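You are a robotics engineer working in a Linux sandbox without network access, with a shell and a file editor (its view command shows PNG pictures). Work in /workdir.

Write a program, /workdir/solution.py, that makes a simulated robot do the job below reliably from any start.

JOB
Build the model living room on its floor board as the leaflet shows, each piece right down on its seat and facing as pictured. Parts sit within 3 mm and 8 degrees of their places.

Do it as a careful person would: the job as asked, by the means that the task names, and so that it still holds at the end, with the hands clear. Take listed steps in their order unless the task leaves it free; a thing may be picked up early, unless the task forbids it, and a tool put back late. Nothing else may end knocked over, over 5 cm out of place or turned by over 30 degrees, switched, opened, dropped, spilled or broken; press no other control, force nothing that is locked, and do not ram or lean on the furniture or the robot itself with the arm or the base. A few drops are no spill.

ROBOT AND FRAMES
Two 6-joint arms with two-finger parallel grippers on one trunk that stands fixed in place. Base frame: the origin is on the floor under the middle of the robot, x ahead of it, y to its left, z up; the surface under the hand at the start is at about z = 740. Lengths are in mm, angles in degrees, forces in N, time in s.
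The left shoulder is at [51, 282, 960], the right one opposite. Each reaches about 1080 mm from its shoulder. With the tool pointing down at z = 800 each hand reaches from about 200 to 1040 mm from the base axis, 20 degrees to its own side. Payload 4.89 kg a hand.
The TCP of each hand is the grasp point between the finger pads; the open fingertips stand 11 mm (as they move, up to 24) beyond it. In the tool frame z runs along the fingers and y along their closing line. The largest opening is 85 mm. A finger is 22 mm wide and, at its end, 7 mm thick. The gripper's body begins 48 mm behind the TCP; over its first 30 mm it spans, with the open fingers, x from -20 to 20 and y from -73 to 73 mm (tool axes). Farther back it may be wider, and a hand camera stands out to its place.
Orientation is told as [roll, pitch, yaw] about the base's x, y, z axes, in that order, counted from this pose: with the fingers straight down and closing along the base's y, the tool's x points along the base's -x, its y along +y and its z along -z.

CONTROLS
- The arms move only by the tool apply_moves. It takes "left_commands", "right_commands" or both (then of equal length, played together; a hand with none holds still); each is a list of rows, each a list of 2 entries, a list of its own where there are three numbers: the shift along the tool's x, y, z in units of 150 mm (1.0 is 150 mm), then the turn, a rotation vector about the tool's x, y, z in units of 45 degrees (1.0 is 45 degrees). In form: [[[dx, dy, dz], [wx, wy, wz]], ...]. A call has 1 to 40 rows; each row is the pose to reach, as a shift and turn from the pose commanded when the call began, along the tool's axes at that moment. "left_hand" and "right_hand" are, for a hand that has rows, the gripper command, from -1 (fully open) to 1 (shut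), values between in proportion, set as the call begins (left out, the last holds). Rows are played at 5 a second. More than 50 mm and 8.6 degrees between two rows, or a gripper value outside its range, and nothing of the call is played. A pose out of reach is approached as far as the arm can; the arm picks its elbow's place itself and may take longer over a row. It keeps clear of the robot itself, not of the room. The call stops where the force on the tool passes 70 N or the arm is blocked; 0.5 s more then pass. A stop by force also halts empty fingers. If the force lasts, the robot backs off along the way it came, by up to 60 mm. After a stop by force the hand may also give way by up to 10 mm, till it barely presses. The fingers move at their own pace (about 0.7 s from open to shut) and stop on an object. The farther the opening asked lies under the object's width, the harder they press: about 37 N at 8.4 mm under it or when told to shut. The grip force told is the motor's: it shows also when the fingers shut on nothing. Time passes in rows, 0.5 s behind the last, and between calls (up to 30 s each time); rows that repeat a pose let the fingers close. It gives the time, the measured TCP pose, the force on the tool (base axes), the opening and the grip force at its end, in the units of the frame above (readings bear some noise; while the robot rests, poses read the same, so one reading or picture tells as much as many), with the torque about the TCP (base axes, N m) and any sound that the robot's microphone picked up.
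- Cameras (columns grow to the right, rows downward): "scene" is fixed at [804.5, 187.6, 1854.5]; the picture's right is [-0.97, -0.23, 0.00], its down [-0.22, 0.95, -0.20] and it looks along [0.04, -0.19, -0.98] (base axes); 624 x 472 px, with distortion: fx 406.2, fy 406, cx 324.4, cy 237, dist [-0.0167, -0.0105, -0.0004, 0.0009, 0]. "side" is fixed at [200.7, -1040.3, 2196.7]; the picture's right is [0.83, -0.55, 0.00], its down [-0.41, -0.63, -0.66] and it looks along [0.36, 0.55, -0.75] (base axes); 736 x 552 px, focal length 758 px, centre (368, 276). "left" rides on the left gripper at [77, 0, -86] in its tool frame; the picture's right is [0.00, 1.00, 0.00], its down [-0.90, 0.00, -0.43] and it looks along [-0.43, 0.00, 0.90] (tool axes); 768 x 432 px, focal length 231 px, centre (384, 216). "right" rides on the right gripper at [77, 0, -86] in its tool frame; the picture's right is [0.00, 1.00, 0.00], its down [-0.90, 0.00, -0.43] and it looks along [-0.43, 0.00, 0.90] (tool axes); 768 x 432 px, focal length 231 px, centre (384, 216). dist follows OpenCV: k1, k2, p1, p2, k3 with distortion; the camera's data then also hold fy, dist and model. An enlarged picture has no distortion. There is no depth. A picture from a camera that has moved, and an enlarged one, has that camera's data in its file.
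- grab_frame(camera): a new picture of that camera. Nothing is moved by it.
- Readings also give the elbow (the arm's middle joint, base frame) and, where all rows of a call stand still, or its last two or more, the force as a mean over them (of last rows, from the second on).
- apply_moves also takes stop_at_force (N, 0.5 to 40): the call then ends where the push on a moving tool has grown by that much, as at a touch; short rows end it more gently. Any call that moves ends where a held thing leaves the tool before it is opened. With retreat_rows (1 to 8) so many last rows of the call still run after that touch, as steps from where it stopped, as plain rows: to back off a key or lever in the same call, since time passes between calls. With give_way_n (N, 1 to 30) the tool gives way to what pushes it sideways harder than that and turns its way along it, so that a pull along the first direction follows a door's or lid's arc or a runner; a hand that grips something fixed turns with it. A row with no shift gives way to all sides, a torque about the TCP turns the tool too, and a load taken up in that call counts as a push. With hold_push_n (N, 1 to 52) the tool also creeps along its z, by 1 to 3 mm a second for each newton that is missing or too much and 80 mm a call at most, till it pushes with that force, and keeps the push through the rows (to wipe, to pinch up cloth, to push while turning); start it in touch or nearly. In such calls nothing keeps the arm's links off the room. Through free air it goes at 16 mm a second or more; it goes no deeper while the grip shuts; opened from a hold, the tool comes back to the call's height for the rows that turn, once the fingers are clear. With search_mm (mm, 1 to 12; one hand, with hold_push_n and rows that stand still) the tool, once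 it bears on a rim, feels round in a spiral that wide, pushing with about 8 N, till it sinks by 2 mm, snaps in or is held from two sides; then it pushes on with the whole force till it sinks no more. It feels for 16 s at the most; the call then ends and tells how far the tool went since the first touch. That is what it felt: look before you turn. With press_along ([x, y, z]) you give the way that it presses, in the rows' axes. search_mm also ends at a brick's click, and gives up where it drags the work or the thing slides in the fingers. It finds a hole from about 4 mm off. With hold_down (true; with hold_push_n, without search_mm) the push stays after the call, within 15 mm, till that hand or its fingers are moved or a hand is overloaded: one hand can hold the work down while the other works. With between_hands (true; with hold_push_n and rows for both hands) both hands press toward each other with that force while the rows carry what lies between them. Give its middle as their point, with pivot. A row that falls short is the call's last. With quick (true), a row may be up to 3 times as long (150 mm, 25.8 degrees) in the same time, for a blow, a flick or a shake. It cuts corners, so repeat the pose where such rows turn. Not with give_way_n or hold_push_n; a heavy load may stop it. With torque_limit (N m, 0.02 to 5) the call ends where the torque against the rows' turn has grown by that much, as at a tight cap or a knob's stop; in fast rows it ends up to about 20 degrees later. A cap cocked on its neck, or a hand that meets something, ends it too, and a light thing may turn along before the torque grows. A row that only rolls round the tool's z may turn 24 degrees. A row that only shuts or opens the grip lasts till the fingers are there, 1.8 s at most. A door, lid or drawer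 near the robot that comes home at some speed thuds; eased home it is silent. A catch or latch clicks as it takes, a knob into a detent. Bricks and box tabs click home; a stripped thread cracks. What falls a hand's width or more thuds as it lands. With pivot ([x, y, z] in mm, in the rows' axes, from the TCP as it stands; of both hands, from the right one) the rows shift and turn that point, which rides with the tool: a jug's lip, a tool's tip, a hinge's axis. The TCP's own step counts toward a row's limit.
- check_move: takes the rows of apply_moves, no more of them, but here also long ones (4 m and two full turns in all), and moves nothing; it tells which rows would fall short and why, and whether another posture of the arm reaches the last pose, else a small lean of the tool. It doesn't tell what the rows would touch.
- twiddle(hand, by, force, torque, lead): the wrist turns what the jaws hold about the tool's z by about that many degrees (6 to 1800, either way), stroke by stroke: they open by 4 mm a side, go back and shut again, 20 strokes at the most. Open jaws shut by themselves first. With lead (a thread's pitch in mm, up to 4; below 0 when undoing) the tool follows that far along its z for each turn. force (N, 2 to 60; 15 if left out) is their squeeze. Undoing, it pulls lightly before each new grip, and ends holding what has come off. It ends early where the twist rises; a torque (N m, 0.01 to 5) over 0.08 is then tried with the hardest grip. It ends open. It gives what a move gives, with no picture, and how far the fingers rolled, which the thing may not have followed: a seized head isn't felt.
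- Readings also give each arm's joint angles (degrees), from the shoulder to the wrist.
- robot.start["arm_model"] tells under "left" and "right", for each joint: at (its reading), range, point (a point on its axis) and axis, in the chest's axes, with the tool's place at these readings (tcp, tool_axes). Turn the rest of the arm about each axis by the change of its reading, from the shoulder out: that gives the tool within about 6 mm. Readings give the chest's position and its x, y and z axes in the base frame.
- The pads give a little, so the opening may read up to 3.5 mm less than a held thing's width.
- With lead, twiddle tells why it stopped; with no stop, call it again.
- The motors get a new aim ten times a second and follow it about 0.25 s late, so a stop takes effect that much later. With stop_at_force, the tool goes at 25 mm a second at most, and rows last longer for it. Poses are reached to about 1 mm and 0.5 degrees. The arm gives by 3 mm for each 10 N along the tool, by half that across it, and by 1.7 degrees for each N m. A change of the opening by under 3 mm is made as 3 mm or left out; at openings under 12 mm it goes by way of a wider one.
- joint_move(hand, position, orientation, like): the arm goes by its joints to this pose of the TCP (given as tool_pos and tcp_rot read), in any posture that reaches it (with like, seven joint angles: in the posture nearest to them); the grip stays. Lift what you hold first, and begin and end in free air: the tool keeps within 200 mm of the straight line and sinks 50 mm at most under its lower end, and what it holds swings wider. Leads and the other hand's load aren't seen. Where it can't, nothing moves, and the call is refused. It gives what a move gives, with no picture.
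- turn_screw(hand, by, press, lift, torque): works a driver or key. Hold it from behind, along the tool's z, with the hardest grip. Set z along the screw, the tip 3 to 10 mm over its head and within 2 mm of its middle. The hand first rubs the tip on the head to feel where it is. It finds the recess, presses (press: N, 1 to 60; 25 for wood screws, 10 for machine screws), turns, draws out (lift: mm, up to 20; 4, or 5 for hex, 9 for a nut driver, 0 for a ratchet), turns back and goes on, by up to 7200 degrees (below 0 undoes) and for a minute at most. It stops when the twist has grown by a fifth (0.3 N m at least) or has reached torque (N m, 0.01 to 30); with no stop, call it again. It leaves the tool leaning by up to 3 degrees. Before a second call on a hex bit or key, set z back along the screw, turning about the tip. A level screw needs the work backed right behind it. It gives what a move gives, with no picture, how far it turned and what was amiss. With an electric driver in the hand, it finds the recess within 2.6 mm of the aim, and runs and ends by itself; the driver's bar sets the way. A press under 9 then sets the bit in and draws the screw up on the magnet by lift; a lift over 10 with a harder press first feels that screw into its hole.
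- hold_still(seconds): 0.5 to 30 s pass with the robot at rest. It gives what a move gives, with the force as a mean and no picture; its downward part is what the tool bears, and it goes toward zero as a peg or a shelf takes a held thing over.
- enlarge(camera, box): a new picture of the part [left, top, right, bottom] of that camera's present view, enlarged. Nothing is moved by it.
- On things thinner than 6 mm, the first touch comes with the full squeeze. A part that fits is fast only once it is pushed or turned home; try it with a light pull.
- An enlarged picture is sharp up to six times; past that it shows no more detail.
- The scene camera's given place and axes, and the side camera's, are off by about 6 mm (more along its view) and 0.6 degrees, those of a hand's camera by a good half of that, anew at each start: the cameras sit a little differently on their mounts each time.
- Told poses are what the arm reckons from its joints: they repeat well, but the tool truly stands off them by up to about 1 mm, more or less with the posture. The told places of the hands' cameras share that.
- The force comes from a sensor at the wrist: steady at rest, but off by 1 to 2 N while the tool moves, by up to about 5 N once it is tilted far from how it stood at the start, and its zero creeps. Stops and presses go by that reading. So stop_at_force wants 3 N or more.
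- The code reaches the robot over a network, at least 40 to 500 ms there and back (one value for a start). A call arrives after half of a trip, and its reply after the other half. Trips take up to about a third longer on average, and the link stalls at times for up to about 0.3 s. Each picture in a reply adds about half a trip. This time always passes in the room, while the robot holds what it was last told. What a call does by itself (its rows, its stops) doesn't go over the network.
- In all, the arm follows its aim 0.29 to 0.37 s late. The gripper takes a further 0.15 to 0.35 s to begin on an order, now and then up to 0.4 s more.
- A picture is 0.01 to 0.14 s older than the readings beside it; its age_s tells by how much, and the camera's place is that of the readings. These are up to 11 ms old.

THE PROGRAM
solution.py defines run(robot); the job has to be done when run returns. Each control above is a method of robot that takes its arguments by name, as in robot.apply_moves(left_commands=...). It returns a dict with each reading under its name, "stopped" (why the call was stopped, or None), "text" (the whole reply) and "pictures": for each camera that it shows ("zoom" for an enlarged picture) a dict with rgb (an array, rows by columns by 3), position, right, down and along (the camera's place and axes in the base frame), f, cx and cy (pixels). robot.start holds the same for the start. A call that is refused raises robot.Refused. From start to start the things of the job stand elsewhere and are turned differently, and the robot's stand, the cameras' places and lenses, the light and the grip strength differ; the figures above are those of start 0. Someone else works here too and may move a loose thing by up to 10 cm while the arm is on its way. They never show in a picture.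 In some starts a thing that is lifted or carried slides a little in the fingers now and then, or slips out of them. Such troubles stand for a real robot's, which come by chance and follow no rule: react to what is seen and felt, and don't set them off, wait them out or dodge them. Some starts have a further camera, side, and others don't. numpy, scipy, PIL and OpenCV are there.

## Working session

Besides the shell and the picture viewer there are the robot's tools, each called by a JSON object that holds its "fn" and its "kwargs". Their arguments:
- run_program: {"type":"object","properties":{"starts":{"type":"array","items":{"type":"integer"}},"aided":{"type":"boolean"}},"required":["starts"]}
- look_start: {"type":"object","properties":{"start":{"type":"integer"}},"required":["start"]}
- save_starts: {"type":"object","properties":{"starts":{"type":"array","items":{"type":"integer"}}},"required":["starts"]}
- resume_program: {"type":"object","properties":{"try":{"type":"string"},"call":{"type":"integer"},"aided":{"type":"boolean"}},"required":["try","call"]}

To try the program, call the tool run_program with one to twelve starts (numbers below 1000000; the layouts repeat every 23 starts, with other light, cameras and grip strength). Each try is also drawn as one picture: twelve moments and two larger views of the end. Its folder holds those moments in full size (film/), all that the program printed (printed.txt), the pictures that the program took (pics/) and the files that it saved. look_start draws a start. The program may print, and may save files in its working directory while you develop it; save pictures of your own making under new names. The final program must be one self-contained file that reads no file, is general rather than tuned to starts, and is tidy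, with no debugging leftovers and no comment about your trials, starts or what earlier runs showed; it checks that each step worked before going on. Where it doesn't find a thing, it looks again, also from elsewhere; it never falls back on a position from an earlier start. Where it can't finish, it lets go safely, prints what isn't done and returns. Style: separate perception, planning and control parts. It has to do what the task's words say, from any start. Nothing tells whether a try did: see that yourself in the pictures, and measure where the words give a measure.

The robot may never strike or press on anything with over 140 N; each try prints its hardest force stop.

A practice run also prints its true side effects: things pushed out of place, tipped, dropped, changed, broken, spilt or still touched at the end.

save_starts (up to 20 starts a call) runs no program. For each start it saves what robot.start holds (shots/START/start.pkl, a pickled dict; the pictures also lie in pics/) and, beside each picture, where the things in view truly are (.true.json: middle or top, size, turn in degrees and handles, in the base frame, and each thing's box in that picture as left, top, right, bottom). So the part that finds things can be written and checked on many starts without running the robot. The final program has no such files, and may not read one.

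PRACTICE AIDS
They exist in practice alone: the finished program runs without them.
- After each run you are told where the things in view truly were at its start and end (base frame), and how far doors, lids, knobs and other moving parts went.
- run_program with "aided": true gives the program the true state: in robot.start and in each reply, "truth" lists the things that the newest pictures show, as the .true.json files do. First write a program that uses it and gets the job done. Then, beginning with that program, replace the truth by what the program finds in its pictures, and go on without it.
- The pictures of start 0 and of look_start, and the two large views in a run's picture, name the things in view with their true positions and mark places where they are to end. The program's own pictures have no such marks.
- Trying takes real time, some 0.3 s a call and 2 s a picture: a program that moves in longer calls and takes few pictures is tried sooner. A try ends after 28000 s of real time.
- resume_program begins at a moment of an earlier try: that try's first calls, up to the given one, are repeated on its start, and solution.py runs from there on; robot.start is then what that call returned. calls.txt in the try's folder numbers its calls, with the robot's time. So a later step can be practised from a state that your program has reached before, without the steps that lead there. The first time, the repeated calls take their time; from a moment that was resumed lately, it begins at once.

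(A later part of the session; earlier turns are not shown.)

```bash
cd /workdir && cat src/p1*.py src/p2*.py
```

```text
"""Builds the model living room on its floor board.

Sections: geometry, the kit, the robot's model, perception, planning, control, the job.
Lengths are in mm and angles in degrees; poses are 4 x 4 matrices in the base frame.
"""
import functools
import itertools
from collections import namedtuple

import cv2
import numpy as np
from scipy import ndimage
from scipy.optimize import least_squares
from scipy.spatial import ConvexHull
from scipy.spatial.transform import Rotation

# ======================================================================================
# Geometry
# ======================================================================================

X, Y, Z = np.eye(3)


def unit(v):
    v = np.asarray(v, float)
    return v / np.maximum(np.linalg.norm(v, axis=-1, keepdims=True), 1e-12)


def pose(position=(0, 0, 0), axes=np.eye(3)):
    out = np.eye(4)
    out[:3, :3], out[:3, 3] = axes, position
    return out


def shift(x=0.0, y=0.0, z=0.0):
    return pose((x, y, z))


def motion(twist, about=(0, 0, 0)):
    """The motion made of a shift twist[:3] and a rotation vector twist[3:] about a point."""
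    axes = Rotation.from_rotvec(twist[3:], degrees=True).as_matrix()
    return pose(np.add(twist[:3], about) - axes @ about, axes)


def turn(axis, angle, about=(0, 0, 0)):
    return motion(np.r_[0, 0, 0, unit(axis) * angle], about)


def inverse(frame):
    return pose(-frame[:3, :3].T @ frame[:3, 3], frame[:3, :3].T)


def apply(frame, points):
    return np.asarray(points, float) @ frame[:3, :3].T + frame[:3, 3]


def distance(a, b):
    return np.linalg.norm((b - a)[:3, 3])


def turn_between(a, b):
    """The rotation vector, in base axes, that takes pose a to pose b."""
    return Rotation.from_matrix(b[:3, :3] @ a[:3, :3].T).as_rotvec(degrees=True)


def angle_between(a, b):
    cosine = (np.sum(a[:3, :3] * b[:3, :3]) - 1) / 2
    return np.degrees(np.arccos(np.clip(cosine, -1, 1)))


def swing(start, end, about=(0, 0, 0)):
    """The least rotation that takes one direction to another."""
    start, end = unit(start), unit(end)
    axis = np.cross(start, end)
    if np.linalg.norm(axis) < 1e-6:
        axis = np.cross(start, X if abs(start[0]) < 0.9 else Y)
    return turn(axis, np.degrees(np.arccos(np.clip(start @ end, -1, 1))), about)


def heading(vector):
    return np.degrees(np.arctan2(vector[1], vector[0]))


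def upright(frame):
    return frame[2, 2] > 0.9


def wrap(angle):
    return (angle + 180) % 360 - 180


def between(a, b, share):
    return motion(share * np.r_[b[:3, 3] - a[:3, 3], turn_between(a, b)], a[:3, 3]) @ a


def line(a, b, step, step_angle):
    """Evenly spaced poses from a (left out) to b."""
    count = int(np.ceil(max(distance(a, b) / step, angle_between(a, b) / step_angle, 1)))
    return [between(a, b, k / count) for k in range(1, count + 1)]


class Solid:
    """A convex body, given by its corners, with a paint name."""

    def __init__(self, corners, paint=None):
        hull = ConvexHull(corners)
        self.paint, self.volume = paint, hull.volume
        self.corners = hull.points[hull.vertices]
        self.triangles, self.normals = hull.points[hull.simplices], hull.equations[:, :3]
        self.planes = np.unique(np.round(hull.equations, 5) + 0.0, axis=0)
        face, corner = np.nonzero(hull.neighbors > np.arange(len(self.normals))[:, None])
        sides = self.normals[np.c_[face, hull.neighbors[face, corner]]]
        ends = self.triangles[face[:, None], (corner[:, None] + [1, 2]) % 3]
        real = np.sum(sides[:, 0] * sides[:, 1], axis=1) < 0.99999
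        self.edges, self.edge_sides = ends[real], sides[real]
        self.middle = (self.corners.min(0) + self.corners.max(0)) / 2
        self.radius = np.linalg.norm(self.corners - self.middle, axis=1).max()

    def distance(self, points):
        """About how far the points lie outside (below zero: inside)."""
        return (points @ self.planes[:, :3].T + self.planes[:, 3]).max(axis=-1)

    def hides(self, eye, points, grown=-0.05):
        """Which points the body, grown by a margin, hides from the eye."""
        rays = points - eye
        hidden = np.zeros(len(points), bool)
        miss = np.linalg.norm(np.cross(unit(rays), self.middle - eye), axis=1)
        near = miss < self.radius + 2 * abs(grown)
        if near.any():
            height = self.planes[:, :3] @ eye + self.planes[:, 3] - grown
            rate = rays[near] @ self.planes[:, :3].T + 1e-12
            crossing = -height / rate
            enters = np.where(rate < 0, crossing, 0).max(axis=1, initial=0)
            leaves = np.where(rate > 0, crossing, 1).min(axis=1, initial=1)
            hidden[near] = enters < leaves
        return hidden

    def surface(self, spacing):
        """Points spread evenly over the faces, and their normals."""
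        a, b, c = self.triangles.transpose(1, 0, 2)
        area = np.cumsum(np.linalg.norm(np.cross(b - a, c - a), axis=1) / 2)
        index = np.arange(max(4, int(area[-1] / spacing ** 2))) + 0.5
        face = np.searchsorted(area, index / len(index) * area[-1])
        share = index[:, None] * [0.7548777, 0.5698403] % 1
        share = np.where(share.sum(axis=1, keepdims=True) > 1, 1 - share, share)
        points = a[face] + share[:, :1] * (b - a)[face] + share[:, 1:] * (c - a)[face]
        return points, self.normals[face]

    def cloud(self, spacing):
        """Points on the faces, edges and corners, for clearance checks."""
        points = np.vstack([self.corners, along_edges(self.edges, spacing)[0],
                            self.surface(1.5 * spacing)[0]])
        return points[np.unique(np.round(2 * points / spacing), axis=0, return_index=True)[1]]


def along_edges(edges, spacing):
    """Evenly spaced points on a set of line segments, and the directions there."""
    run = edges[:, 1] - edges[:, 0]
    length = np.linalg.norm(run, axis=1)
    total = np.cumsum(length)
    at = np.arange(spacing / 2, length.sum() - 1e-6, spacing)
    edge = np.searchsorted(total, at)
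    direction = run[edge] / length[edge, None]
    return edges[edge, 1] - direction * (total[edge] - at)[:, None], direction


def block(xs, ys, zs, paint=None, rounding=0.0):
    """A box over three ranges (a single number: a width about zero), maybe with round edges."""
    spans = np.array([(-s / 2, s / 2) if np.isscalar(s) else sorted(s) for s in (xs, ys, zs)])
    corners = np.array(list(itertools.product(*(spans + [rounding, -rounding]))))
    if rounding:
        ball = unit([d for d in itertools.product((-1, -0.4, 0, 0.4, 1), repeat=3)
                     if np.abs(d).max() == 1 and (0 in d or np.abs(d).min() == 1)])
        corners = (corners[:, None] + rounding * ball).reshape(-1, 3)
    return Solid(corners, paint)


def lathe(profile, paint=None, at=np.eye(4), sides=32):
    """A turned body with the (radius, height) profile, placed at a pose."""
    angles = np.arange(sides) * 2 * np.pi / sides
    rings = [(r * np.cos(a), r * np.sin(a), z) for r, z in profile for a in angles]
    return Solid(apply(at, rings), paint)


def rod(start, end, radius, paint=None, sides=12):
    run = np.subtract(end, start)
    profile = [(radius, 0), (radius, np.linalg.norm(run))]
    return lathe(profile, paint, pose(start) @ swing(Z, run), sides)



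# ======================================================================================
# The kit and its leaflet
# ======================================================================================

class Paint(namedtuple("Paint", "hue hue_play strength brightness")):
    """A colour as ranges of hue, strength and brightness, all taken against the table's grey."""

    def likeness(self, bright, red, yellow):
        cos, sin = float(np.cos(np.radians(self.hue))), float(np.sin(np.radians(self.hue)))
        along, aside = red * cos + yellow * sin, np.abs(yellow * cos - red * sin)
        aside = np.maximum(aside - np.abs(along) * float(np.radians(self.hue_play)) - 0.02, 0)
        tint = aside ** 2 + (along - np.clip(along, *self.strength)) ** 2
        light = np.log(bright / np.clip(bright, *self.brightness))
        return 1 / (1 + tint / 0.04 ** 2 + (light / 0.12) ** 2)


PAINTS = {
    "yellow": Paint(76, 4, (0.55, 1.1), (60, 230)),
    "button": Paint(75, 4, (0.55, 1.1), (30, 200)),
    "brass": Paint(63, 4, (0.5, 1.1), (45, 210)),
    "beech": Paint(61, 7, (0.3, 0.62), (50, 260)),
    "oak": Paint(48, 5, (0.18, 0.34), (100, 230)),
    "rug": Paint(52, 10, (0.06, 0.15), (125, 280)),
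    "cream": Paint(65, 6, (0.13, 0.26), (95, 300)),
    "walnut": Paint(45, 3, (0.33, 0.62), (40, 125)),
    "leather": Paint(42, 3, (0.5, 1.0), (35, 130)),
    "clay": Paint(39, 3, (0.5, 0.95), (55, 165)),
    "leaf": Paint(148, 7, (0.28, 0.65), (45, 140)),
    "dark green": Paint(181, 10, (0.12, 0.34), (35, 100)),
    "mint": Paint(188, 14, (0.07, 0.15), (115, 280)),
    "teal": Paint(214, 5, (0.38, 0.8), (50, 160)),
    "glass": Paint(251, 12, (0.03, 0.25), (90, 300)),
    "charcoal": Paint(-22, 22, (0.055, 0.13), (35, 85)),
    "soot": Paint(0, 50, (0.0, 0.15), (10, 55)),
    "grey": Paint(-40, 35, (0.01, 0.07), (118, 215)),
    "white": Paint(50, 25, (0.01, 0.11), (135, 400)),
}
DARK_PAINTS = ("button", "glass", "soot")


class Mark(Solid):
    """A thin patch of paint on a part, with the direction in which it faces."""

    def __init__(self, solid, normal):
        super().__init__(solid.corners, solid.paint)
        self.normal = normal
        self.border = self.edges[(self.edge_sides @ normal > 0.99).any(axis=1)]

    def faces(self, eye):
        return unit(eye - self.middle) @ self.normal > 0.2


class Part:
    """A rigid thing. Its origin is the middle of its underside and its front is toward -y.

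    It is gripped at its clamp (else its first solid), across one of the clamp_axes ("o": any
    level one). marks tell its front; turns is how many ways round it looks the same (0: round).
    """

    def __init__(self, name, solids, clamp_axes="", marks=(), turns=1, shapeless=(), clamp=None):
        self.name, self.turns, self.marks = name, turns, list(marks)
        self.solids = [*solids, *shapeless]
        self.clamp, self.clamp_axes = clamp or solids[0], clamp_axes
        self.edges = np.vstack([solid.edges for solid in solids])
        self.edge_sides = np.vstack([solid.edge_sides for solid in solids])
        self.sharp = np.vecdot(self.edge_sides[:, 0], self.edge_sides[:, 1]) < 0.5
        self.hull = Solid(np.vstack([solid.corners for solid in self.solids]))
        self.middle, self.radius = self.hull.middle, self.hull.radius
        self.size = np.ptp(self.hull.corners, axis=0)
        self.volume = sum(solid.volume for solid in self.solids)
        self.balance = sum(solid.volume * solid.middle for solid in self.solids) / self.volume
        spacing = np.clip(self.radius / 20, 4, 12)
        self.cloud = np.vstack([solid.cloud(min(spacing, solid.radius / 4))
                                for solid in self.solids])
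        skins = [(*solid.surface(self.radius / 14), solid.paint) for solid in self.solids + self.marks]
        self.skin, self.skin_normals = (np.vstack([skin[k] for skin in skins]) for k in (0, 1))
        self.skin_paints = np.concatenate([[skin[2]] * len(skin[0]) for skin in skins])
        self.paints = [paint for paint in PAINTS if np.mean(self.skin_paints == paint) > 0.1]

    def shows(self, eye, points):
        """Which of its own points the part neither hides nor has in a joint."""
        hidden, touching = np.zeros(len(points), bool), 0
        for solid in self.solids + self.marks:
            if solid.radius > 5:
                hidden |= solid.hides(eye, points)
            if solid.volume > 1500:
                touching = touching + (solid.distance(points) < 0.12)
        return ~hidden & (touching < 2)

    def outline(self, eye, spacing):
        """Points on the contours and creases that show from the eye, and their directions."""
        facing = np.einsum("esk,ek->es", self.edge_sides, eye - self.edges[:, 0]) > 0
        drawn = (facing[:, 0] != facing[:, 1]) | (facing[:, 0] & self.sharp)
        borders = [mark.border for mark in self.marks if mark.faces(eye)]
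        points, directions = along_edges(np.vstack([self.edges[drawn], *borders]), spacing)
        shown = self.shows(eye, points)
        return points[shown], directions[shown]

    def spins(self, frame):
        """Whether, in this pose, a turn about the vertical makes no difference."""
        return self.turns == 0 and abs(frame[2, 2]) > 0.9

    def rests(self):
        """The poses in which it can lie on the plane z = 0, the upright one first."""
        found = {}
        for *normal, offset in sorted(map(tuple, self.hull.planes), key=lambda plane: plane[2]):
            rest = shift(z=-offset) @ swing(normal, -Z)
            around = apply(rest, self.balance) * [1, 1, 0] + 0.8 * np.array([X, -X, Y, -Y])
            if self.hull.distance(apply(inverse(rest), around)).max() < 0.02:
                side = {1: normal[:2], 2: np.abs(normal[:2])}.get(self.turns, ())
                centred = pose(apply(rest, self.middle) * [-1, -1, 0]) @ rest
                found.setdefault(tuple(np.round(4 * np.r_[side, normal[2]])), centred)
        return list(found.values())

    def falls(self):
        """The other poses in which it is likely to come to rest if it is dropped."""
        return [rest for rest in self.rests()[1:] if apply(rest, self.balance)[2] < 33]

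    def likes(self, frame, step=30):
        """The poses in which it looks as it does in this one."""
        count = self.turns or 360 // step
        return [frame @ turn(Z, 360 * k / count) for k in range(count)]


def tenon(x, y, width, depth, height, foot=0.0):
    shaft = block(width, depth, (0, 0.6 * height)).corners
    top = block(width - 2.8, depth - 2.8, (0, height)).corners
    return Solid(np.vstack([shaft, top]) + (x, y, foot), "beech")


def peg(x, y):
    return lathe([(3.8, 0), (3.8, 2.9), (2.4, 6)], "beech", shift(x, y), 16)


def legs(x, y, radius, height, paint):
    return [lathe([(1.5, 0), (radius, 4), (radius, height)], paint, shift(a, b), 12)
            for a in (-x, x) for b in (-y, y)]


def patch(xs, y, zs, paint):
    return Mark(block(xs, (y - 0.2, y), zs, paint), -Y)


def dot(centre, normal, radius, paint):
    return Mark(rod(centre, centre + 0.15 * normal, radius, paint), normal)


def bolster(start, end):
    length = np.linalg.norm(np.subtract(end, start))
    profile = [(5.1, 0), (6.86, 1.8), (6.86, length - 1.8), (5.1, length)]
    return lathe(profile, "leather", pose(start) @ swing(Z, np.subtract(end, start)), 24)


SOFA_DECK = 32.0
SOFA_BASE = Part("sofa base", [
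    block(154, 58, (21.2, SOFA_DECK), "yellow", 2.5), *legs(60, 18, 2.9, 22, "beech"),
    *(tenon(x, -7.5, 24, 16, 6.3, SOFA_DECK) for x in (-30.3, 30.3)),
    *(tenon(x, 0, 6, 24, 6.3, SOFA_DECK) for x in (-69.2, 69.2)),
    tenon(0, 21.9, 50, 6, 6.3, SOFA_DECK)], "y")
CUSHION = Part("seat cushion", [block(59, 42, (0, 12.9), "yellow", 3.3)], "xyz", turns=2)
SOFA_ARM = Part("sofa arm", [block(15, 58, (0, 25.8), "yellow", 3.7)], "xyz", turns=2)
SOFA_BACK = Part("sofa back", [block(120.2, 14, (0, 41.7), "yellow", 3.2)], "yz", [
    dot((x, -7, z), -Y, 1.5, "button") for x in range(-48, 49, 12) for z in (21, 31)])
COFFEE_TABLE = Part("coffee table", [
    block(100, 52, (34, 40), "mint", 1.0), *legs(40, 18, 2.6, 35, "grey")], "y", turns=2)
POUFFE = Part("pouffe", [
    lathe([(18.4, 0), (20, 1.5), (20, 25.6), (15.9, 30.7)], "teal")], "o", turns=0)
SIDE_TABLE = Part("side table", [
    lathe([(20, 37.8), (20, 44.9)], "walnut"), lathe([(4.65, 8.9), (4.65, 37.8)], "walnut"),
    lathe([(14, 0), (14, 8.9)], "walnut")], "o", turns=0)
TRUNK = Part("trunk", [block(49.7, 29.7, (0, 30.3), "dark green")], "xyz",
             [patch(5.7, -14.85, (12.5, 23.3), "brass")])
SIDEBOARD = Part("sideboard", [block(107.8, 31.8, (0, 69.6), "charcoal")], "yz", [
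    *(patch((-49.9, 0.1), -16.2, (z - 1.2, z + 1.2), "white") for z in (19.4, 34.8, 50.2)),
    *(patch((x - 1, x + 1), -16.2, (37.3, 53.5), "white") for x in (23.3, 31.1))])
ARMCHAIR = Part("armchair", [
    *(bolster((x, -26.25, 45.75), (x, 25.4, 45.75)) for x in (-21.15, 21.15)),
    bolster((-25.9, 20.85, 45.75), (25.9, 20.85, 45.75)),
    *(block((16 * side, 25.9 * side), (-25.1, 27.2), (18, 45.75), "leather") for side in (-1, 1)),
    block(51.8, (17.4, 27.2), (18, 45.75), "leather"),
    block(31, (-24.5, 20), (17, 31), "leather", 3.0),
    block(51.8, (-26.25, 27.3), (0, 20.8), "leather", 2.5)], "x",
    clamp=block(56, 48, (42.7, 48.7)))
TREE = Part("tree", [
    lathe([(11, 0), (14, 25.9)], "clay"), rod((0, 0, 25.9), (0, 0, 36), 2, "walnut")], "o",
    turns=0, clamp=lathe([(14, 21), (14, 27)]),
    shapeless=[lathe([(6, 38), (11, 44), (11, 57), (5, 63.5)], "leaf", sides=12)])
LAMP_STAND = Part("lamp stand", [
    lathe([(6.5, 71.9), (6.5, 88)], "brass"), lathe([(17, 0), (17, 9.1)], "brass"),
    lathe([(3.45, 88), (3.45, 94), (2, 97)], "brass", sides=16),
    *(rod(apply(turn(Z, a), (0, 13.2, 8.1)), apply(turn(Z, a), (0, 3.2, 72.9)), 1.5, "brass")
      for a in (0, 120, 240))], "o", turns=3)
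LAMP_SHADE = Part("lamp shade", [lathe([(18, 0), (16, 24)], "cream")], "o", turns=0,
                  clamp=lathe([(17.4, 5), (17.4, 24)]))
WINDOW_WALL = Part("window wall", [block(212, 20, (0, 114.6), "white")], "y", [
    patch((x - 19, x + 19), -10, zs, "glass")
    for x in (-63.9, -21.3, 21.3, 63.9) for zs in ((12.3, 36.4), (39.3, 103.5))])
FIREPLACE_WALL = Part("fireplace wall", [
    block(131.8, 19.7, (0, 114.6), "grey"), block(93.9, (-16.6, -9.85), (83.8, 88.6), "white")],
    "y", [patch(87.5, -9.85, (0, 83.8), "white"), patch(59, -9.95, (0, 66.9), "soot")])

WALLS = (WINDOW_WALL, FIREPLACE_WALL)

BOARD_HEIGHT = 19.6
HOLES = np.array([(x, y, BOARD_HEIGHT) for xs, ys in (((-86, -50), (5, 85)), ((12, 48), (-15, 105)))
                  for x in xs for y in ys])
BOARD_STUDS = [peg(-70, 145), peg(55, 153), peg(45, -72), peg(55, -150),
               tenon(-35, -75, 17.2, 17.2, 7.2), tenon(-108, -65, 9.8, 19.8, 6.1),
               tenon(-60, -157, 35.4, 11.4, 7.6), tenon(115, 69, 7.3, 59.3, 10),
               tenon(115, -108, 7.3, 39.2, 10)]
BOARD = Part("floor board", [
    block(260.2, 360.3, (0, BOARD_HEIGHT), "oak"),
    *(Solid(stud.corners + BOARD_HEIGHT * Z, "beech") for stud in BOARD_STUDS)], marks=[
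    Mark(block((-126.2, 26.2), (-111.9, 167.8), (BOARD_HEIGHT, BOARD_HEIGHT + 0.12), "rug"), Z),
    *(dot(hole, Z, 3.1, "soot") for hole in HOLES)])
LEAFLET_PLANE = turn(X, -30)
LEAFLET = Part("leaflet", [
    Solid(apply(LEAFLET_PLANE, block(424, (0, 3), (z, z + 38)).corners), "white")
    for z in range(3, 300, 38)])

Seat = namedtuple("Seat", "part on pose")


def on_board(part, x, y, facing=-90, sunk=0.0):
    return Seat(part, BOARD, shift(x, y, BOARD_HEIGHT - sunk) @ turn(Z, facing))


def on_sofa(part, x, y):
    return Seat(part, SOFA_BASE, shift(x, y, SOFA_DECK))


# The leaflet's steps after the first, which is the board itself.
STEPS = [
    [on_board(POUFFE, -70, 145), on_board(COFFEE_TABLE, -68, 45, sunk=4.7),
     on_board(SOFA_BASE, 30, 45, sunk=4.7)],
    [on_sofa(CUSHION, 30.3, -7.5), on_sofa(CUSHION, -30.3, -7.5),
     on_sofa(SOFA_ARM, 69.2, 0), on_sofa(SOFA_ARM, -69.2, 0)],
    [on_board(TRUNK, -108, -65), on_board(SIDE_TABLE, 45, -72), on_sofa(SOFA_BACK, 0, 21.9)],
    [on_board(LAMP_STAND, 55, 153), on_board(SIDEBOARD, -60, -157, 180),
     on_board(TREE, 55, -150), on_board(ARMCHAIR, -35, -75, 180)],
    [on_board(FIREPLACE_WALL, 115, -108), on_board(WINDOW_WALL, 115, 69),
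     Seat(LAMP_SHADE, LAMP_STAND, shift(z=88))],
]
```

```bash
cd /workdir && cat src/p3*.py src/p4a*.py
```

```text
# ======================================================================================
# The robot's model
# ======================================================================================

HANDS = {"left": 1.0, "right": -1.0}
TOOL_DOWN = pose(axes=np.diag([-1.0, 1.0, -1.0]))
CAMERA_MOUNT = shift(76.85, 0, -85.8) @ turn(Y, -25.5) @ turn(Z, 90)
FULL_GAP = 85.0
UPPER_ARM, FOREARM, WRIST_OFFSET, WRIST_LINK, TOOL_LENGTH = 425.0, 392.0, 134.0, 100.0, 242.0
JOINT_RANGE = np.array([(-60, 60), (-60, 108), (0, 155), (-60, 267), (14, 166), (-172, 172)])

Posture = namedtuple("Posture", "joints slack links")


def shoulder(hand):
    return np.array([60.0, 420.0 * HANDS[hand], 960.0])


def nearer_hand(point):
    return "left" if point[1] > 0 else "right"


def solve_arm(hand, tools):
    """Inverse kinematics, elbow up, for one tool pose or an array of them.

    slack is how much farther the arm could stretch; links are points from elbow to wrist.
    """
    side = HANDS[hand]
    tool_x, tool_z = tools[..., :3, 0], tools[..., :3, 2]
    wrist = tools[..., :3, 3] - TOOL_LENGTH * tool_z - shoulder(hand)
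    radius = np.maximum(np.hypot(wrist[..., 0], wrist[..., 1]), WRIST_OFFSET)
    pan = np.arctan2(wrist[..., 1], wrist[..., 0]) + np.arcsin(side * WRIST_OFFSET / radius)
    ahead = np.stack([np.cos(pan), np.sin(pan), 0 * pan], axis=-1)
    across = np.cross(Z, ahead)
    link = unit(np.cross(tool_z, across))
    end = wrist - WRIST_LINK * link
    out, up = np.vecdot(end, ahead), end[..., 2]
    span = np.hypot(out, up)
    elbow = np.arccos(np.clip(
        (span ** 2 - UPPER_ARM ** 2 - FOREARM ** 2) / (2 * UPPER_ARM * FOREARM), -1, 1))
    lift = np.arctan2(out, up) - np.arctan2(FOREARM * np.sin(elbow),
                                            UPPER_ARM + FOREARM * np.cos(elbow))
    joints = [-side * pan, lift, elbow,
              lift + elbow + np.arctan2(link[..., 2], np.vecdot(link, ahead)),
              np.pi / 2 + side * np.arcsin(np.clip(np.vecdot(tool_z, across), -1, 1)),
              -side * np.arctan2(np.vecdot(np.cross(tool_x, link), tool_z),
                                 -np.vecdot(link, tool_x))]
    bend = UPPER_ARM * (np.sin(lift)[..., None] * ahead + np.cos(lift)[..., None] * Z)
    links = np.stack([bend, end + side * WRIST_OFFSET * across, end, wrist], axis=-2)
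    return Posture(np.degrees(np.stack(joints, axis=-1)), UPPER_ARM + FOREARM - span,
                   links + shoulder(hand))


def tool_at(hand, joints):
    """Forward kinematics."""
    side = HANDS[hand]
    pan, lift, elbow, pitch, bend, roll = joints
    return (pose(shoulder(hand)) @ turn(Z, -side * pan) @ turn(Y, lift) @ shift(z=UPPER_ARM)
            @ turn(Y, elbow) @ shift(0, -side * WRIST_OFFSET, FOREARM) @ turn(Y, -pitch)
            @ shift(WRIST_LINK) @ turn(X, side * (bend - 90)) @ TOOL_DOWN
            @ turn(Z, -side * roll) @ shift(z=TOOL_LENGTH))


def in_reach(posture, slack=0.8):
    inside = (posture.joints >= JOINT_RANGE[:, 0]) & (posture.joints <= JOINT_RANGE[:, 1])
    return inside.all(axis=-1) & (posture.slack >= slack)


def fingertip(gap):
    """How far the fingertips stand beyond the TCP: they swing on a parallelogram."""
    return np.sqrt(57.15 ** 2 - (gap / 2 - 5) ** 2) - 32.5


def hand_boxes(gap, wider=None):
    """The hand as boxes (low, high) in the tool frame, swept from one opening to a wider one."""
    wider = gap if wider is None else wider
    inner, outer, tip, back = gap / 2, wider / 2, fingertip(gap), fingertip(wider)
    finger = np.array([[(-11, inner, back - 40), (11, outer + 7, tip)],
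                       [(-8, inner + 7, back - 40), (8, outer + 14, tip - 7)],
                       [(-18, inner + 2, back - 60), (18, outer + 32, tip - 39)],
                       [(-20, inner / 2, -95), (20, 70, tip - 58)]])
    other = finger[:, ::-1] * [-1, -1, 1]
    other[..., 2] = finger[..., 2]
    body = [[(-20, -38, -95), (20, 38, -63)], [(-40, -40, -292), (40, 40, -93)],
            [(-58, -18, -126), (-20, 18, -82)], [(35, -6, -128), (70, 6, -100)],
            [(62, -16, -120), (101, 16, -80)]]
    return np.concatenate([finger, other, body])


@functools.cache
def hand_solids(gap):
    """The fingers and the palm in the tool frame, as the hand's own camera sees them."""
    tip, solids = fingertip(gap), [block(42, 76, (-95, -63))]
    for side in (-1, 1):
        face = side * gap / 2
        knuckle, heel = (face + side * 8.2, tip - 45), (face + side * 26, tip - 51)
        solids += [block(22, (face, face + side * 7), (tip - 38, tip)),
                   block(15, (face + side * 6, face + side * 14), (tip - 42, tip - 6))]
        for ends, width in (((knuckle, (side * 13.2, -77)), 19.5), ((knuckle, heel), 11),
                            ((heel, (side * 61, tip - 94)), 15)):
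            pins = [rod((-width, y, z), (width, y, z), 6.5).corners for y, z in ends]
            solids.append(Solid(np.vstack(pins)))
    return solids



OPEN_PADS = Part("finger pads", [block(22, (side * a, side * b), (-26.5, 11))
                                 for side in (-1, 1) for a, b in ((42.7, 44.25), (44.25, 49.35))])

# ======================================================================================
# Perception: pictures
# ======================================================================================

# Rows: brightness (played down, as it follows the shading), red-green and yellow-blue.
OPPONENT = np.array([[0.17, 0.17, 0.17], [1.0, -1.0, 0.0], [0.5, 0.5, -1.0]], np.float32)


def told_pose(picture):
    """The camera's pose as given with a picture."""
    axes = np.stack([picture["right"], picture["down"], picture["along"]], axis=1)
    left, _, right = np.linalg.svd(axes)
    return pose(picture["position"], left @ right)


def sample(image, pixels):
    """The image's values at pixel positions, interpolated."""
    count = pixels.size // 2
    at = np.zeros((count // 256 + 1, 256, 2), np.float32)
    at.reshape(-1, 2)[:count] = pixels.reshape(-1, 2) - 0.5
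    values = cv2.remap(image, at, None, cv2.INTER_LINEAR, borderMode=cv2.BORDER_REPLICATE)
    return values.reshape(at.size // 2, -1)[:count].reshape(pixels.shape[:-1] + image.shape[2:])


def lens_matrix(picture):
    return np.array([[picture["f"], 0, picture["cx"] - 0.5],
                     [0, picture.get("fy", picture["f"]), picture["cy"] - 0.5], [0, 0, 1]])


def mosaic(whole, tiles, scale):
    """One large picture without distortion from a whole view and enlarged parts of it."""
    out = {key: scale * whole[key] for key in ("f", "cx", "cy")}
    size = tuple(int(scale * n) for n in whole["rgb"].shape[1::-1])
    maps = cv2.initUndistortRectifyMap(lens_matrix(whole), np.array(whole.get("dist", [0.0] * 5)),
                                       None, lens_matrix(out), size, cv2.CV_32FC1)
    ground = cv2.remap(np.float32(whole["rgb"]), *maps, cv2.INTER_CUBIC).clip(0)
    total, weights = 1e-3 * ground, np.full(ground.shape[:2], 1e-3, np.float32)
    for tile in tiles:
        warp = (lens_matrix(out) @ np.linalg.inv(lens_matrix(tile)))[:2]
        fades = [np.clip(np.minimum(np.arange(n), np.arange(n)[::-1]) / 20, 0, 1)
                 for n in tile["rgb"].shape[:2]]
        weight = cv2.warpAffine(np.float32(np.outer(*fades)), warp, size)
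        rgb = cv2.warpAffine(np.float32(tile["rgb"]), warp, size)
        gain = np.median((ground[weight > 0.9] + 1) / (rgb[weight > 0.9] + 1), axis=0)
        total += rgb * gain * weight[..., None]
        weights += weight
    return dict(out, rgb=total / weights[..., None])


def hidden_by(bodies, eye, points):
    """Which points lie behind any of the (solids, pose) bodies."""
    hidden = np.zeros(len(points), bool)
    rays = unit(points - eye)
    for solids, frame in bodies:
        back = inverse(frame)
        middles = apply(frame, [solid.middle for solid in solids]) - eye
        nearest = np.sum(middles ** 2, axis=1) - (rays @ middles.T).max(axis=0, initial=0) ** 2
        for solid, miss in zip(solids, nearest):
            if miss < (solid.radius + 2) ** 2:
                hidden |= solid.hides(apply(back, eye), apply(back, points), grown=0.8)
    return hidden


class View:
    """A picture with its camera's pose and the parts of the robot that block the sight."""

    def __init__(self, picture, camera, screens=()):
        self.rgb = np.asarray(picture["rgb"], np.float32)
        self.focal, self.centre = picture["f"], np.array([picture["cx"], picture["cy"]])
        self.size = np.array(self.rgb.shape[1::-1])
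        self.camera, self.screens = camera, list(screens)
        self._smooth, self._slopes, self._likeness = {}, {}, {}

    @property
    def eye(self):
        return self.camera[:3, 3]

    def moved_to(self, camera):
        """The same picture, as if taken from another pose and with nothing in the way."""
        return View(dict(rgb=self.rgb, f=self.focal, cx=self.centre[0], cy=self.centre[1]), camera)

    def balance(self, table_points):
        """Scales the colours so that the table, seen at most of these points, is grey 100."""
        if len(table_points) < 60:
            return
        pixels = self.project(table_points)
        colours = np.log(sample(cv2.blur(self.rgb, (5, 5)), pixels) + 1)
        light = colours.mean(axis=1)
        tints = colours - light[:, None]
        plain = np.abs(tints).max(axis=1) <= max(0.13, np.percentile(np.abs(tints).max(axis=1), 30))
        cast = np.median(tints[plain], axis=0)
        bare = 1 / (1 + (np.linalg.norm(tints - cast, axis=1) / 0.03) ** 4)
        low, high = pixels.min(axis=0), pixels.max(axis=0) + 1

        def terms(at):
            u, v = np.moveaxis(np.clip(2 * (at - low) / (high - low) - 1, -1, 1), -1, 0)
            return np.stack([u ** 0, u, v, u * u, u * v, v * v], axis=-1)

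        rows, level = terms(pixels), np.median(light[plain])
        shape = np.zeros(6)
        for scale in (0.4, 0.2, 0.1, 0.1):
            weighted = rows.T * bare / (1 + ((light - level - rows @ shape) / scale) ** 2) ** 2
            shape = np.linalg.solve(weighted @ rows + np.eye(6), weighted @ (light - level))
        grid = np.dstack(np.meshgrid(*[(np.arange(32) + 0.5) * n / 32 for n in self.size]))
        gain = 100 * np.exp(-(level + np.clip(terms(grid) @ shape, -0.5, 0.4))[..., None] - cast)
        self.rgb = self.rgb * cv2.resize(gain.astype(np.float32), tuple(self.size))
        self._smooth, self._slopes, self._likeness = {}, {}, {}

    def project(self, points, offsets=None):
        """The points' pixels; with offsets, one row of them for each offset."""
        local = np.moveaxis((points - self.eye) @ self.camera[:3, :3], -1, 0)
        if offsets is not None:
            local = np.float32(local[:, None]) + np.float32(offsets @ self.camera[:3, :3]).T[..., None]
        scale = float(self.focal) / np.maximum(local[2], 1.0)
        return np.stack([local[k] * scale + float(self.centre[k]) for k in (0, 1)], axis=-1)

    def pixel_size(self, points):
        return np.maximum((points - self.eye) @ self.camera[:3, 2], 1.0) / self.focal

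    def rays(self, pixels):
        """Directions in the camera's own axes, one unit long along its view."""
        return np.c_[(pixels - self.centre) / self.focal, np.ones(len(pixels))]

    def on_level(self, pixels, height):
        rays = self.rays(pixels) @ self.camera[:3, :3].T
        return self.eye + rays * (height - self.eye[2]) / np.minimum(rays[:, 2:], -1e-3)

    def contains(self, points, border=3):
        pixels = self.project(points)
        return ((pixels > border) & (pixels < self.size - border)).all(axis=-1)

    def sees(self, points, others=()):
        """Which points are in the picture and not behind the robot or the other bodies."""
        return self.contains(points) & ~hidden_by([*self.screens, *others], self.eye, points)

    def smooth(self, blur):
        if blur not in self._smooth:
            self._smooth[blur] = cv2.GaussianBlur(self.rgb @ OPPONENT.T, (0, 0), blur)
        return self._smooth[blur]

    def slopes(self, blur):
        """Edge directions as doubled angles, with a length near 1 at any distinct edge."""
        if blur not in self._slopes:
            image = cv2.GaussianBlur(np.log(self.rgb + 25) @ OPPONENT.T, (0, 0), blur)
            du, dv = (cv2.Sobel(image, cv2.CV_32F, *order, scale=blur / 8)
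                      for order in ((1, 0), (0, 1)))
            uu, vv, uv = (du * du).sum(2), (dv * dv).sum(2), (du * dv).sum(2)
            width = 2 * int(np.ceil(2 * blur)) + 1
            peak = cv2.dilate(uu + vv, np.ones((width, width), np.uint8))
            scale = np.sqrt((uu + vv + 1e-4) * (peak + 1e-4))
            self._slopes[blur] = np.dstack([uu - vv, 2 * uv]) / scale[..., None]
        return self._slopes[blur]

    def likeness(self, paint):
        """How much each pixel looks like a paint, from 0 to 1."""
        if paint not in self._likeness:
            bright, red, yellow = cv2.split(self.smooth(1.0))
            bright = bright / OPPONENT[0].sum() + 8
            self._likeness[paint] = PAINTS[paint].likeness(bright, red / bright, yellow / bright)
        return self._likeness[paint]


# ======================================================================================
# Perception: fitting a part's model to pictures
# ======================================================================================

Fit = namedtuple("Fit", "pose support seen")


def outline(part, frame, view, spacing, others=()):
    """Points on the part's visible contours and creases and their directions, in its frame."""
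    points, directions = part.outline(apply(inverse(frame), view.eye), spacing)
    seen = view.sees(apply(frame, points), others)
    return points[seen], directions[seen]


def picture_normals(view, points, directions):
    pixels = view.project(points)
    run = unit(view.project(points + 0.5 * directions) - pixels)
    return pixels, np.stack([-run[..., 1], run[..., 0]], axis=-1)


def nearest_edges(view, pixels, normals, reach, stretch):
    """How many pixels along each normal the likeliest edge lies, and how distinct it is.

    An edge has to run on evenly for a stretch to each side, which tells it from speckles.
    """
    stride = max(0.5, reach / 12)
    steps = np.arange(-np.ceil(reach / stride) - 2, np.ceil(reach / stride) + 3) * stride
    lines = pixels[:, None] + steps[:, None] * normals[:, None]
    sideways = (normals[:, ::-1] * [1, -1])[:, None]
    profiles = sample(view.smooth(0.8 if stride < 1 else 1.5),
                      lines + np.linspace(-stretch, stretch, 5)[:, None, None, None] * sideways)
    changes = (profiles[:, :, 2:] - profiles[:, :, :-2]) / (2 * stride)
    change = changes.mean(axis=0)
    slope = np.linalg.norm(change, axis=2)
    even = np.clip(3 * np.vecdot(changes, change).min(axis=0) / (slope ** 2 + 1e-6), 0.02, 1)[:, 1:-1]
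    before, middle, after = slope[:, :-2], slope[:, 1:-1], slope[:, 2:]
    steps = steps[2:-2]
    peaks = middle * ((middle >= before) & (middle > after))
    best = (np.arange(len(pixels)), (peaks * even * np.exp(-1.5 * (steps / reach) ** 2)).argmax(1))
    bend = np.maximum(2 * middle[best] - before[best] - after[best], 1e-6)
    offsets = steps[best[1]] + stride * np.clip((after[best] - before[best]) / (2 * bend), -1, 1)
    return offsets, even[best] * peaks[best] ** 2 / (peaks[best] ** 2 + 1.2 ** 2)


def edge_equations(view, points, directions, pivot, reach):
    """Per point: how a small motion about the pivot moves it across its edge, the way (mm) to
    the edge in the picture, that edge's distinctness, and the size of a pixel there."""
    pixels, normals = picture_normals(view, points, directions)
    size = view.pixel_size(points)
    offsets, distinct = nearest_edges(view, pixels, normals, max(2.5, reach / np.median(size)),
                                      np.clip(1.5 / np.median(size), 3, 6))
    depthwise = -np.vecdot(normals, view.rays(pixels)[:, :2])
    across = np.c_[normals, depthwise] @ view.camera[:3, :3].T
    rows = np.c_[across, np.radians(np.cross(points - pivot, across))]
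    return rows, offsets * size, distinct, size


def fit_part(part, start, views, spread, axes=np.eye(3), reach=3.0, others=(), pivot=None):
    """Moves the model till its edges lie on the pictures' edges.

    spread tells how far the pose may be off along and about the given axes. In the result,
    support is the share of the outline that lies on edges and seen is the outline's length.
    """
    basis = np.kron(np.eye(2), axes) * spread
    hinge = part.middle if pivot is None else apply(inverse(start), pivot)
    pivot, state, frame = apply(start, hinge), np.zeros(6), start
    spacing = np.clip(part.radius / 30, 0.8, 2.5)
    for stage in (reach, reach / 2, min(reach / 3, 0.8)):
        outlines = [(view, *outline(part, frame, view, spacing, others)) for view in views]
        outlines = [entry for entry in outlines if len(entry[1]) >= 10]
        if not outlines:
            return Fit(frame, 0.0, 0.0)
        for _ in range(3):
            equations = [edge_equations(view, apply(frame, points), directions @ frame[:3, :3].T,
                                        apply(frame, hinge), stage)
                         for view, points, directions in outlines]
            rows, offsets, distinct, size = (np.concatenate(e) for e in zip(*equations))
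            rows, noise = rows @ basis, 0.1 + 0.4 * size
            step = np.zeros(6)
            for scale in (stage, stage / 2, stage / 4):
                misfit = (offsets - rows @ step) / np.maximum(noise, scale)
                weight = distinct / (1 + misfit ** 2) ** 2 * spacing / (12 * noise ** 2)
                step = np.linalg.solve((rows.T * weight) @ rows + np.eye(6),
                                       (rows.T * weight) @ offsets - state)
            state += step
            frame = motion(basis @ state, pivot) @ start
    on_edge = (np.abs(offsets - rows @ step) < 0.3 + 0.7 * size) & (distinct > 0.25)
    return Fit(frame, on_edge.mean(), spacing * len(on_edge))


def refit(part, guess, view, spread, **options):
    """Fits a part that is expected at the guess: a fit farther off has to be clearly better."""
    near, far = (fit_part(part, guess, [view], spread, reach=reach, **options) for reach in (1.3, 3.5))
    return far if far.support > near.support + 0.08 else near



# ======================================================================================
# Perception: looking for a part
# ======================================================================================

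Sighting = namedtuple("Sighting", "pose quality share")
UNSEEN = Sighting(None, 0.0, 0.0)
CONVINCING, CONVINCING_NEARBY = 0.36, 0.55


def thinned(count, *arrays):
    keep = np.linspace(0, len(arrays[0]) - 1, min(count, len(arrays[0]))).astype(int)
    return [array[keep] for array in arrays]


def facing_skin(part, eye):
    """Points on the part's surface that face the eye, and their paints."""
    facing = np.vecdot(unit(eye - part.skin), part.skin_normals) > 0.2
    facing[facing] = part.shows(eye, part.skin[facing])
    return part.skin[facing], part.skin_paints[facing]


@functools.cache
def aspect(part, direction):
    """A few outline and surface points of the part as it shows from a rough direction."""
    eye = part.middle + 700 * unit(direction)
    return (*thinned(80, *part.outline(eye, part.radius / 16)), *thinned(36, *facing_skin(part, eye)))


def colour_match(view, pixels, paints):
    return sum(sample(view.likeness(paint), pixels[..., paints == paint, :]).sum(axis=-1)
               for paint in set(paints)) / max(len(paints), 1)


def resemblance(part, frame, offsets, view, play, screened=False):
    """For each offset of the pose, how well edges (within some play) and colours match."""
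    eye = apply(inverse(frame), view.eye)
    points, directions, skin, paints = aspect(part, tuple(np.round(7 * unit(eye - part.middle))))
    points, skin = apply(frame, points), apply(frame, skin)
    u, v = picture_normals(view, points, directions @ frame[:3, :3].T)[1].T
    wanted = np.c_[u * u - v * v, 2 * u * v]
    if screened:
        wanted *= view.sees(points)[:, None]
    blur = 2.0 ** np.clip(np.round(np.log2(play / view.pixel_size(frame[:3, 3]))), 0, 3)
    slopes = sample(view.slopes(blur), view.project(points, offsets))
    edges = np.einsum("npk,pk->np", slopes, np.float32(wanted)).clip(0).mean(axis=1)
    return edges * (0.15 + colour_match(view, view.project(skin, offsets), paints))


def lattice(radius, step, axes=(X, Y)):
    steps = np.arange(-(radius // step), radius // step + 1) * step
    return np.array(list(itertools.product(steps, repeat=len(axes)))) @ np.array(axes)


def best_nearby(part, frames, offsets, view, play, screened=False):
    """The best of the poses, each tried at all offsets, with its score."""
    scores = np.array([resemblance(part, frame, offsets, view, play, screened) for frame in frames])
    frame, offset = np.unravel_index(scores.argmax(), scores.shape)
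    return pose(offsets[offset]) @ frames[frame], scores.max()


def judge(part, fit, view, others=(), lenience=0.0):
    """How well edges and colours bear a fit out, and how much of the part is in sight.

    lenience, from 0 to 1, is how far wrong colours are put down to shade or glare.
    """
    skin, paints = facing_skin(part, apply(inverse(fit.pose), view.eye))
    skin = apply(fit.pose, skin)
    seen = view.sees(skin, others)
    colour = colour_match(view, view.project(skin[seen]), paints[seen])
    quality = fit.support * (lenience + (1 - lenience) * colour)
    return Sighting(fit.pose, quality, seen.sum() / max(len(seen), 1))


def settle(part, guess, view, others=(), reach=4.0, lenience=0.0):
    """Fits a part that rests on something level."""
    spread = (reach, reach, 0.3, 0.05, 0.05, 0.05 if part.spins(guess) else 6)
    fit = fit_part(part, guess, [view], spread, reach=reach, others=others)
    return judge(part, fit, view, others, lenience)


def rough_places(part, rest, view, ground, others):
    """The likeliest poses, best first, of a part that rests in one way on the ground points."""
    core = apply(rest, max(part.solids, key=lambda solid: solid.volume).middle)
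    rest, cores = shift(*-core[:2]) @ rest, ground + core[2] * Z
    pixels = view.project(cores, np.array([0 * X, X, -X, Y, -Y]) * part.size.min() / 4)
    like = sample(np.max([view.likeness(paint) for paint in part.paints], axis=0), pixels)
    like = np.mean(like > 0.6, axis=0) > 0.5
    like[like] = view.sees(cores[like], others)
    spots = ground[like]
    patches = np.floor(spots[:, :2] / 120) @ [1000, 1]
    sweep = 1 if part.spins(rest) else 360 / part.turns if upright(rest) else 360
    headings = np.arange(0, sweep, np.clip(330 / part.radius, 2, 12))
    turned, found = np.array([turn(Z, angle) @ rest for angle in headings]), []
    for patch_number in np.unique(patches):
        cells = spots[patches == patch_number]
        if len(cells) > part.radius / 12:
            centre, play = cells.mean(axis=0), max(2, part.radius / 40)
            found.append(best_nearby(part, pose(centre) @ turned, cells - centre, view, play))
    return sorted(found, key=lambda place: -place[1])


def search(part, rests, view, ground, others=()):
    """The best sighting of a part that rests somewhere on the ground points."""
    places = [place for rest in rests for place in rough_places(part, rest, view, ground, others)]
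    places.sort(key=lambda place: -place[1])
    sightings = []
    for frame, score in places[:4 + len(rests)]:
        if score > 0.6 * places[0][1]:
            middle, step = apply(frame, part.middle), np.clip(100 / part.radius, 1, 4)
            frames = [turn(Z, k * step, middle) @ frame for k in range(-3, 4)]
            frame = best_nearby(part, frames, lattice(6 + part.radius / 20, 1.5), view, 1.2)[0]
            sightings.append(settle(part, frame, view, others))
    return max((sighting for sighting in sightings if sighting.share > 0.4),
               key=lambda sighting: sighting.quality * sighting.share ** 0.3, default=UNSEEN)


def marks_match(part, frame, view, others=()):
    """How well the picture correlates with the marks on the part's front; None: not in sight."""
    if not part.marks[0].faces(apply(inverse(frame), view.eye)):
        return None
    low, high = part.solids[0].corners.min(axis=0), part.solids[0].corners.max(axis=0)
    xs, zs = np.meshgrid(*(np.arange(low[k] + 4, high[k] - 4, part.radius / 70) for k in (0, 2)))
    points = apply(frame, np.c_[xs.ravel(), np.full(xs.size, low[1]), zs.ravel()])
    seen = view.sees(points, others).reshape(xs.shape)
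    pattern = np.zeros(xs.shape, np.float32)
    for mark in part.marks:
        level = np.dstack([xs, np.full(xs.shape, mark.middle[1]), zs])
        pattern[mark.distance(level) < 0] = -1 if mark.paint in DARK_PAINTS else 1
    if seen[pattern != 0].mean() < 0.4:
        return None
    light = np.log(sample(view.smooth(0.8)[..., 0], view.project(points)) + 8).reshape(xs.shape)
    pattern, light = ((cv2.GaussianBlur(image, (0, 0), 1.2) - cv2.GaussianBlur(image, (0, 0), 6))[seen]
                      for image in (pattern, light))
    return np.mean(pattern * light) / np.sqrt(np.mean(pattern ** 2) * (np.mean(light ** 2) + 1e-4))


def right_way_round(part, frame, view, others=()):
    """Of the half turns of a boxy part, the one that its marks bear out.

    Where the side in view is plain, the front is the other one; where none is in view, it stays.
    """
    if not part.marks:
        return frame
    frames = [frame] + [frame @ turn(axis, 180, part.solids[0].middle) for axis in (Z, Y, X)]
    matches = [marks_match(part, candidate, view, others) for candidate in frames]
    scores = [(0.25 if match is None else match) + 0.05 * candidate[2, 2]
              for match, candidate in zip(matches, frames)]
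    return frames[np.argmax(np.round(scores, 3))]


def find_near(part, guess, view, others=(), radii=(9, 24), lenience=0.7):
    """The sighting of a resting part that is thought to be close to a pose."""
    middle, step = apply(guess, part.middle), np.clip(100 / part.radius, 1, 4)
    best = settle(part, guess, view, others, 2.5, lenience)
    for radius in radii:
        angles = np.arange(-(radius // 3), radius // 3 + 1) * step
        if part.turns > 2 and upright(guess):
            angles = np.arange(-180, 180, 15) / part.turns
        frames = [guess] if part.spins(guess) else [turn(Z, a, middle) @ guess for a in angles]
        nearby = best_nearby(part, frames, lattice(radius, 1.5), view, 1.2)[0]
        best = max(best, settle(part, nearby, view, others, 2.5, lenience),
                   key=lambda sighting: sighting.quality)
        if best.quality > 0.8:
            break
    return best


def find_held(part, guess, pinch, view, others=()):
    """The fit of a part that is held at the pinch frame and may have slid between the pads."""
    def fit_from(start):
        return refit(part, start, view, (1.2, 0.5, 1.2, 1.2, 2, 1.5), axes=pinch[:3, :3],
                     others=others, pivot=pinch[:3, 3])

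    fit = fit_from(guess)
    if fit.support < 0.8:
        step = np.clip(150 / part.radius, 1, 4)
        frames = [turn(pinch[:3, 1], k * step, pinch[:3, 3]) @ guess for k in range(-12, 13)]
        offsets = lattice(18, 2, (pinch[:3, 0], pinch[:3, 2]))
        slid = fit_from(best_nearby(part, frames, offsets, view, 1.5, screened=True)[0])
        fit = max(fit, fit_from(fit.pose), key=lambda other: other.support)
        if slid.support > fit.support + 0.08 and slid.seen > 0.5 * fit.seen:
            fit = slid
    return fit
```

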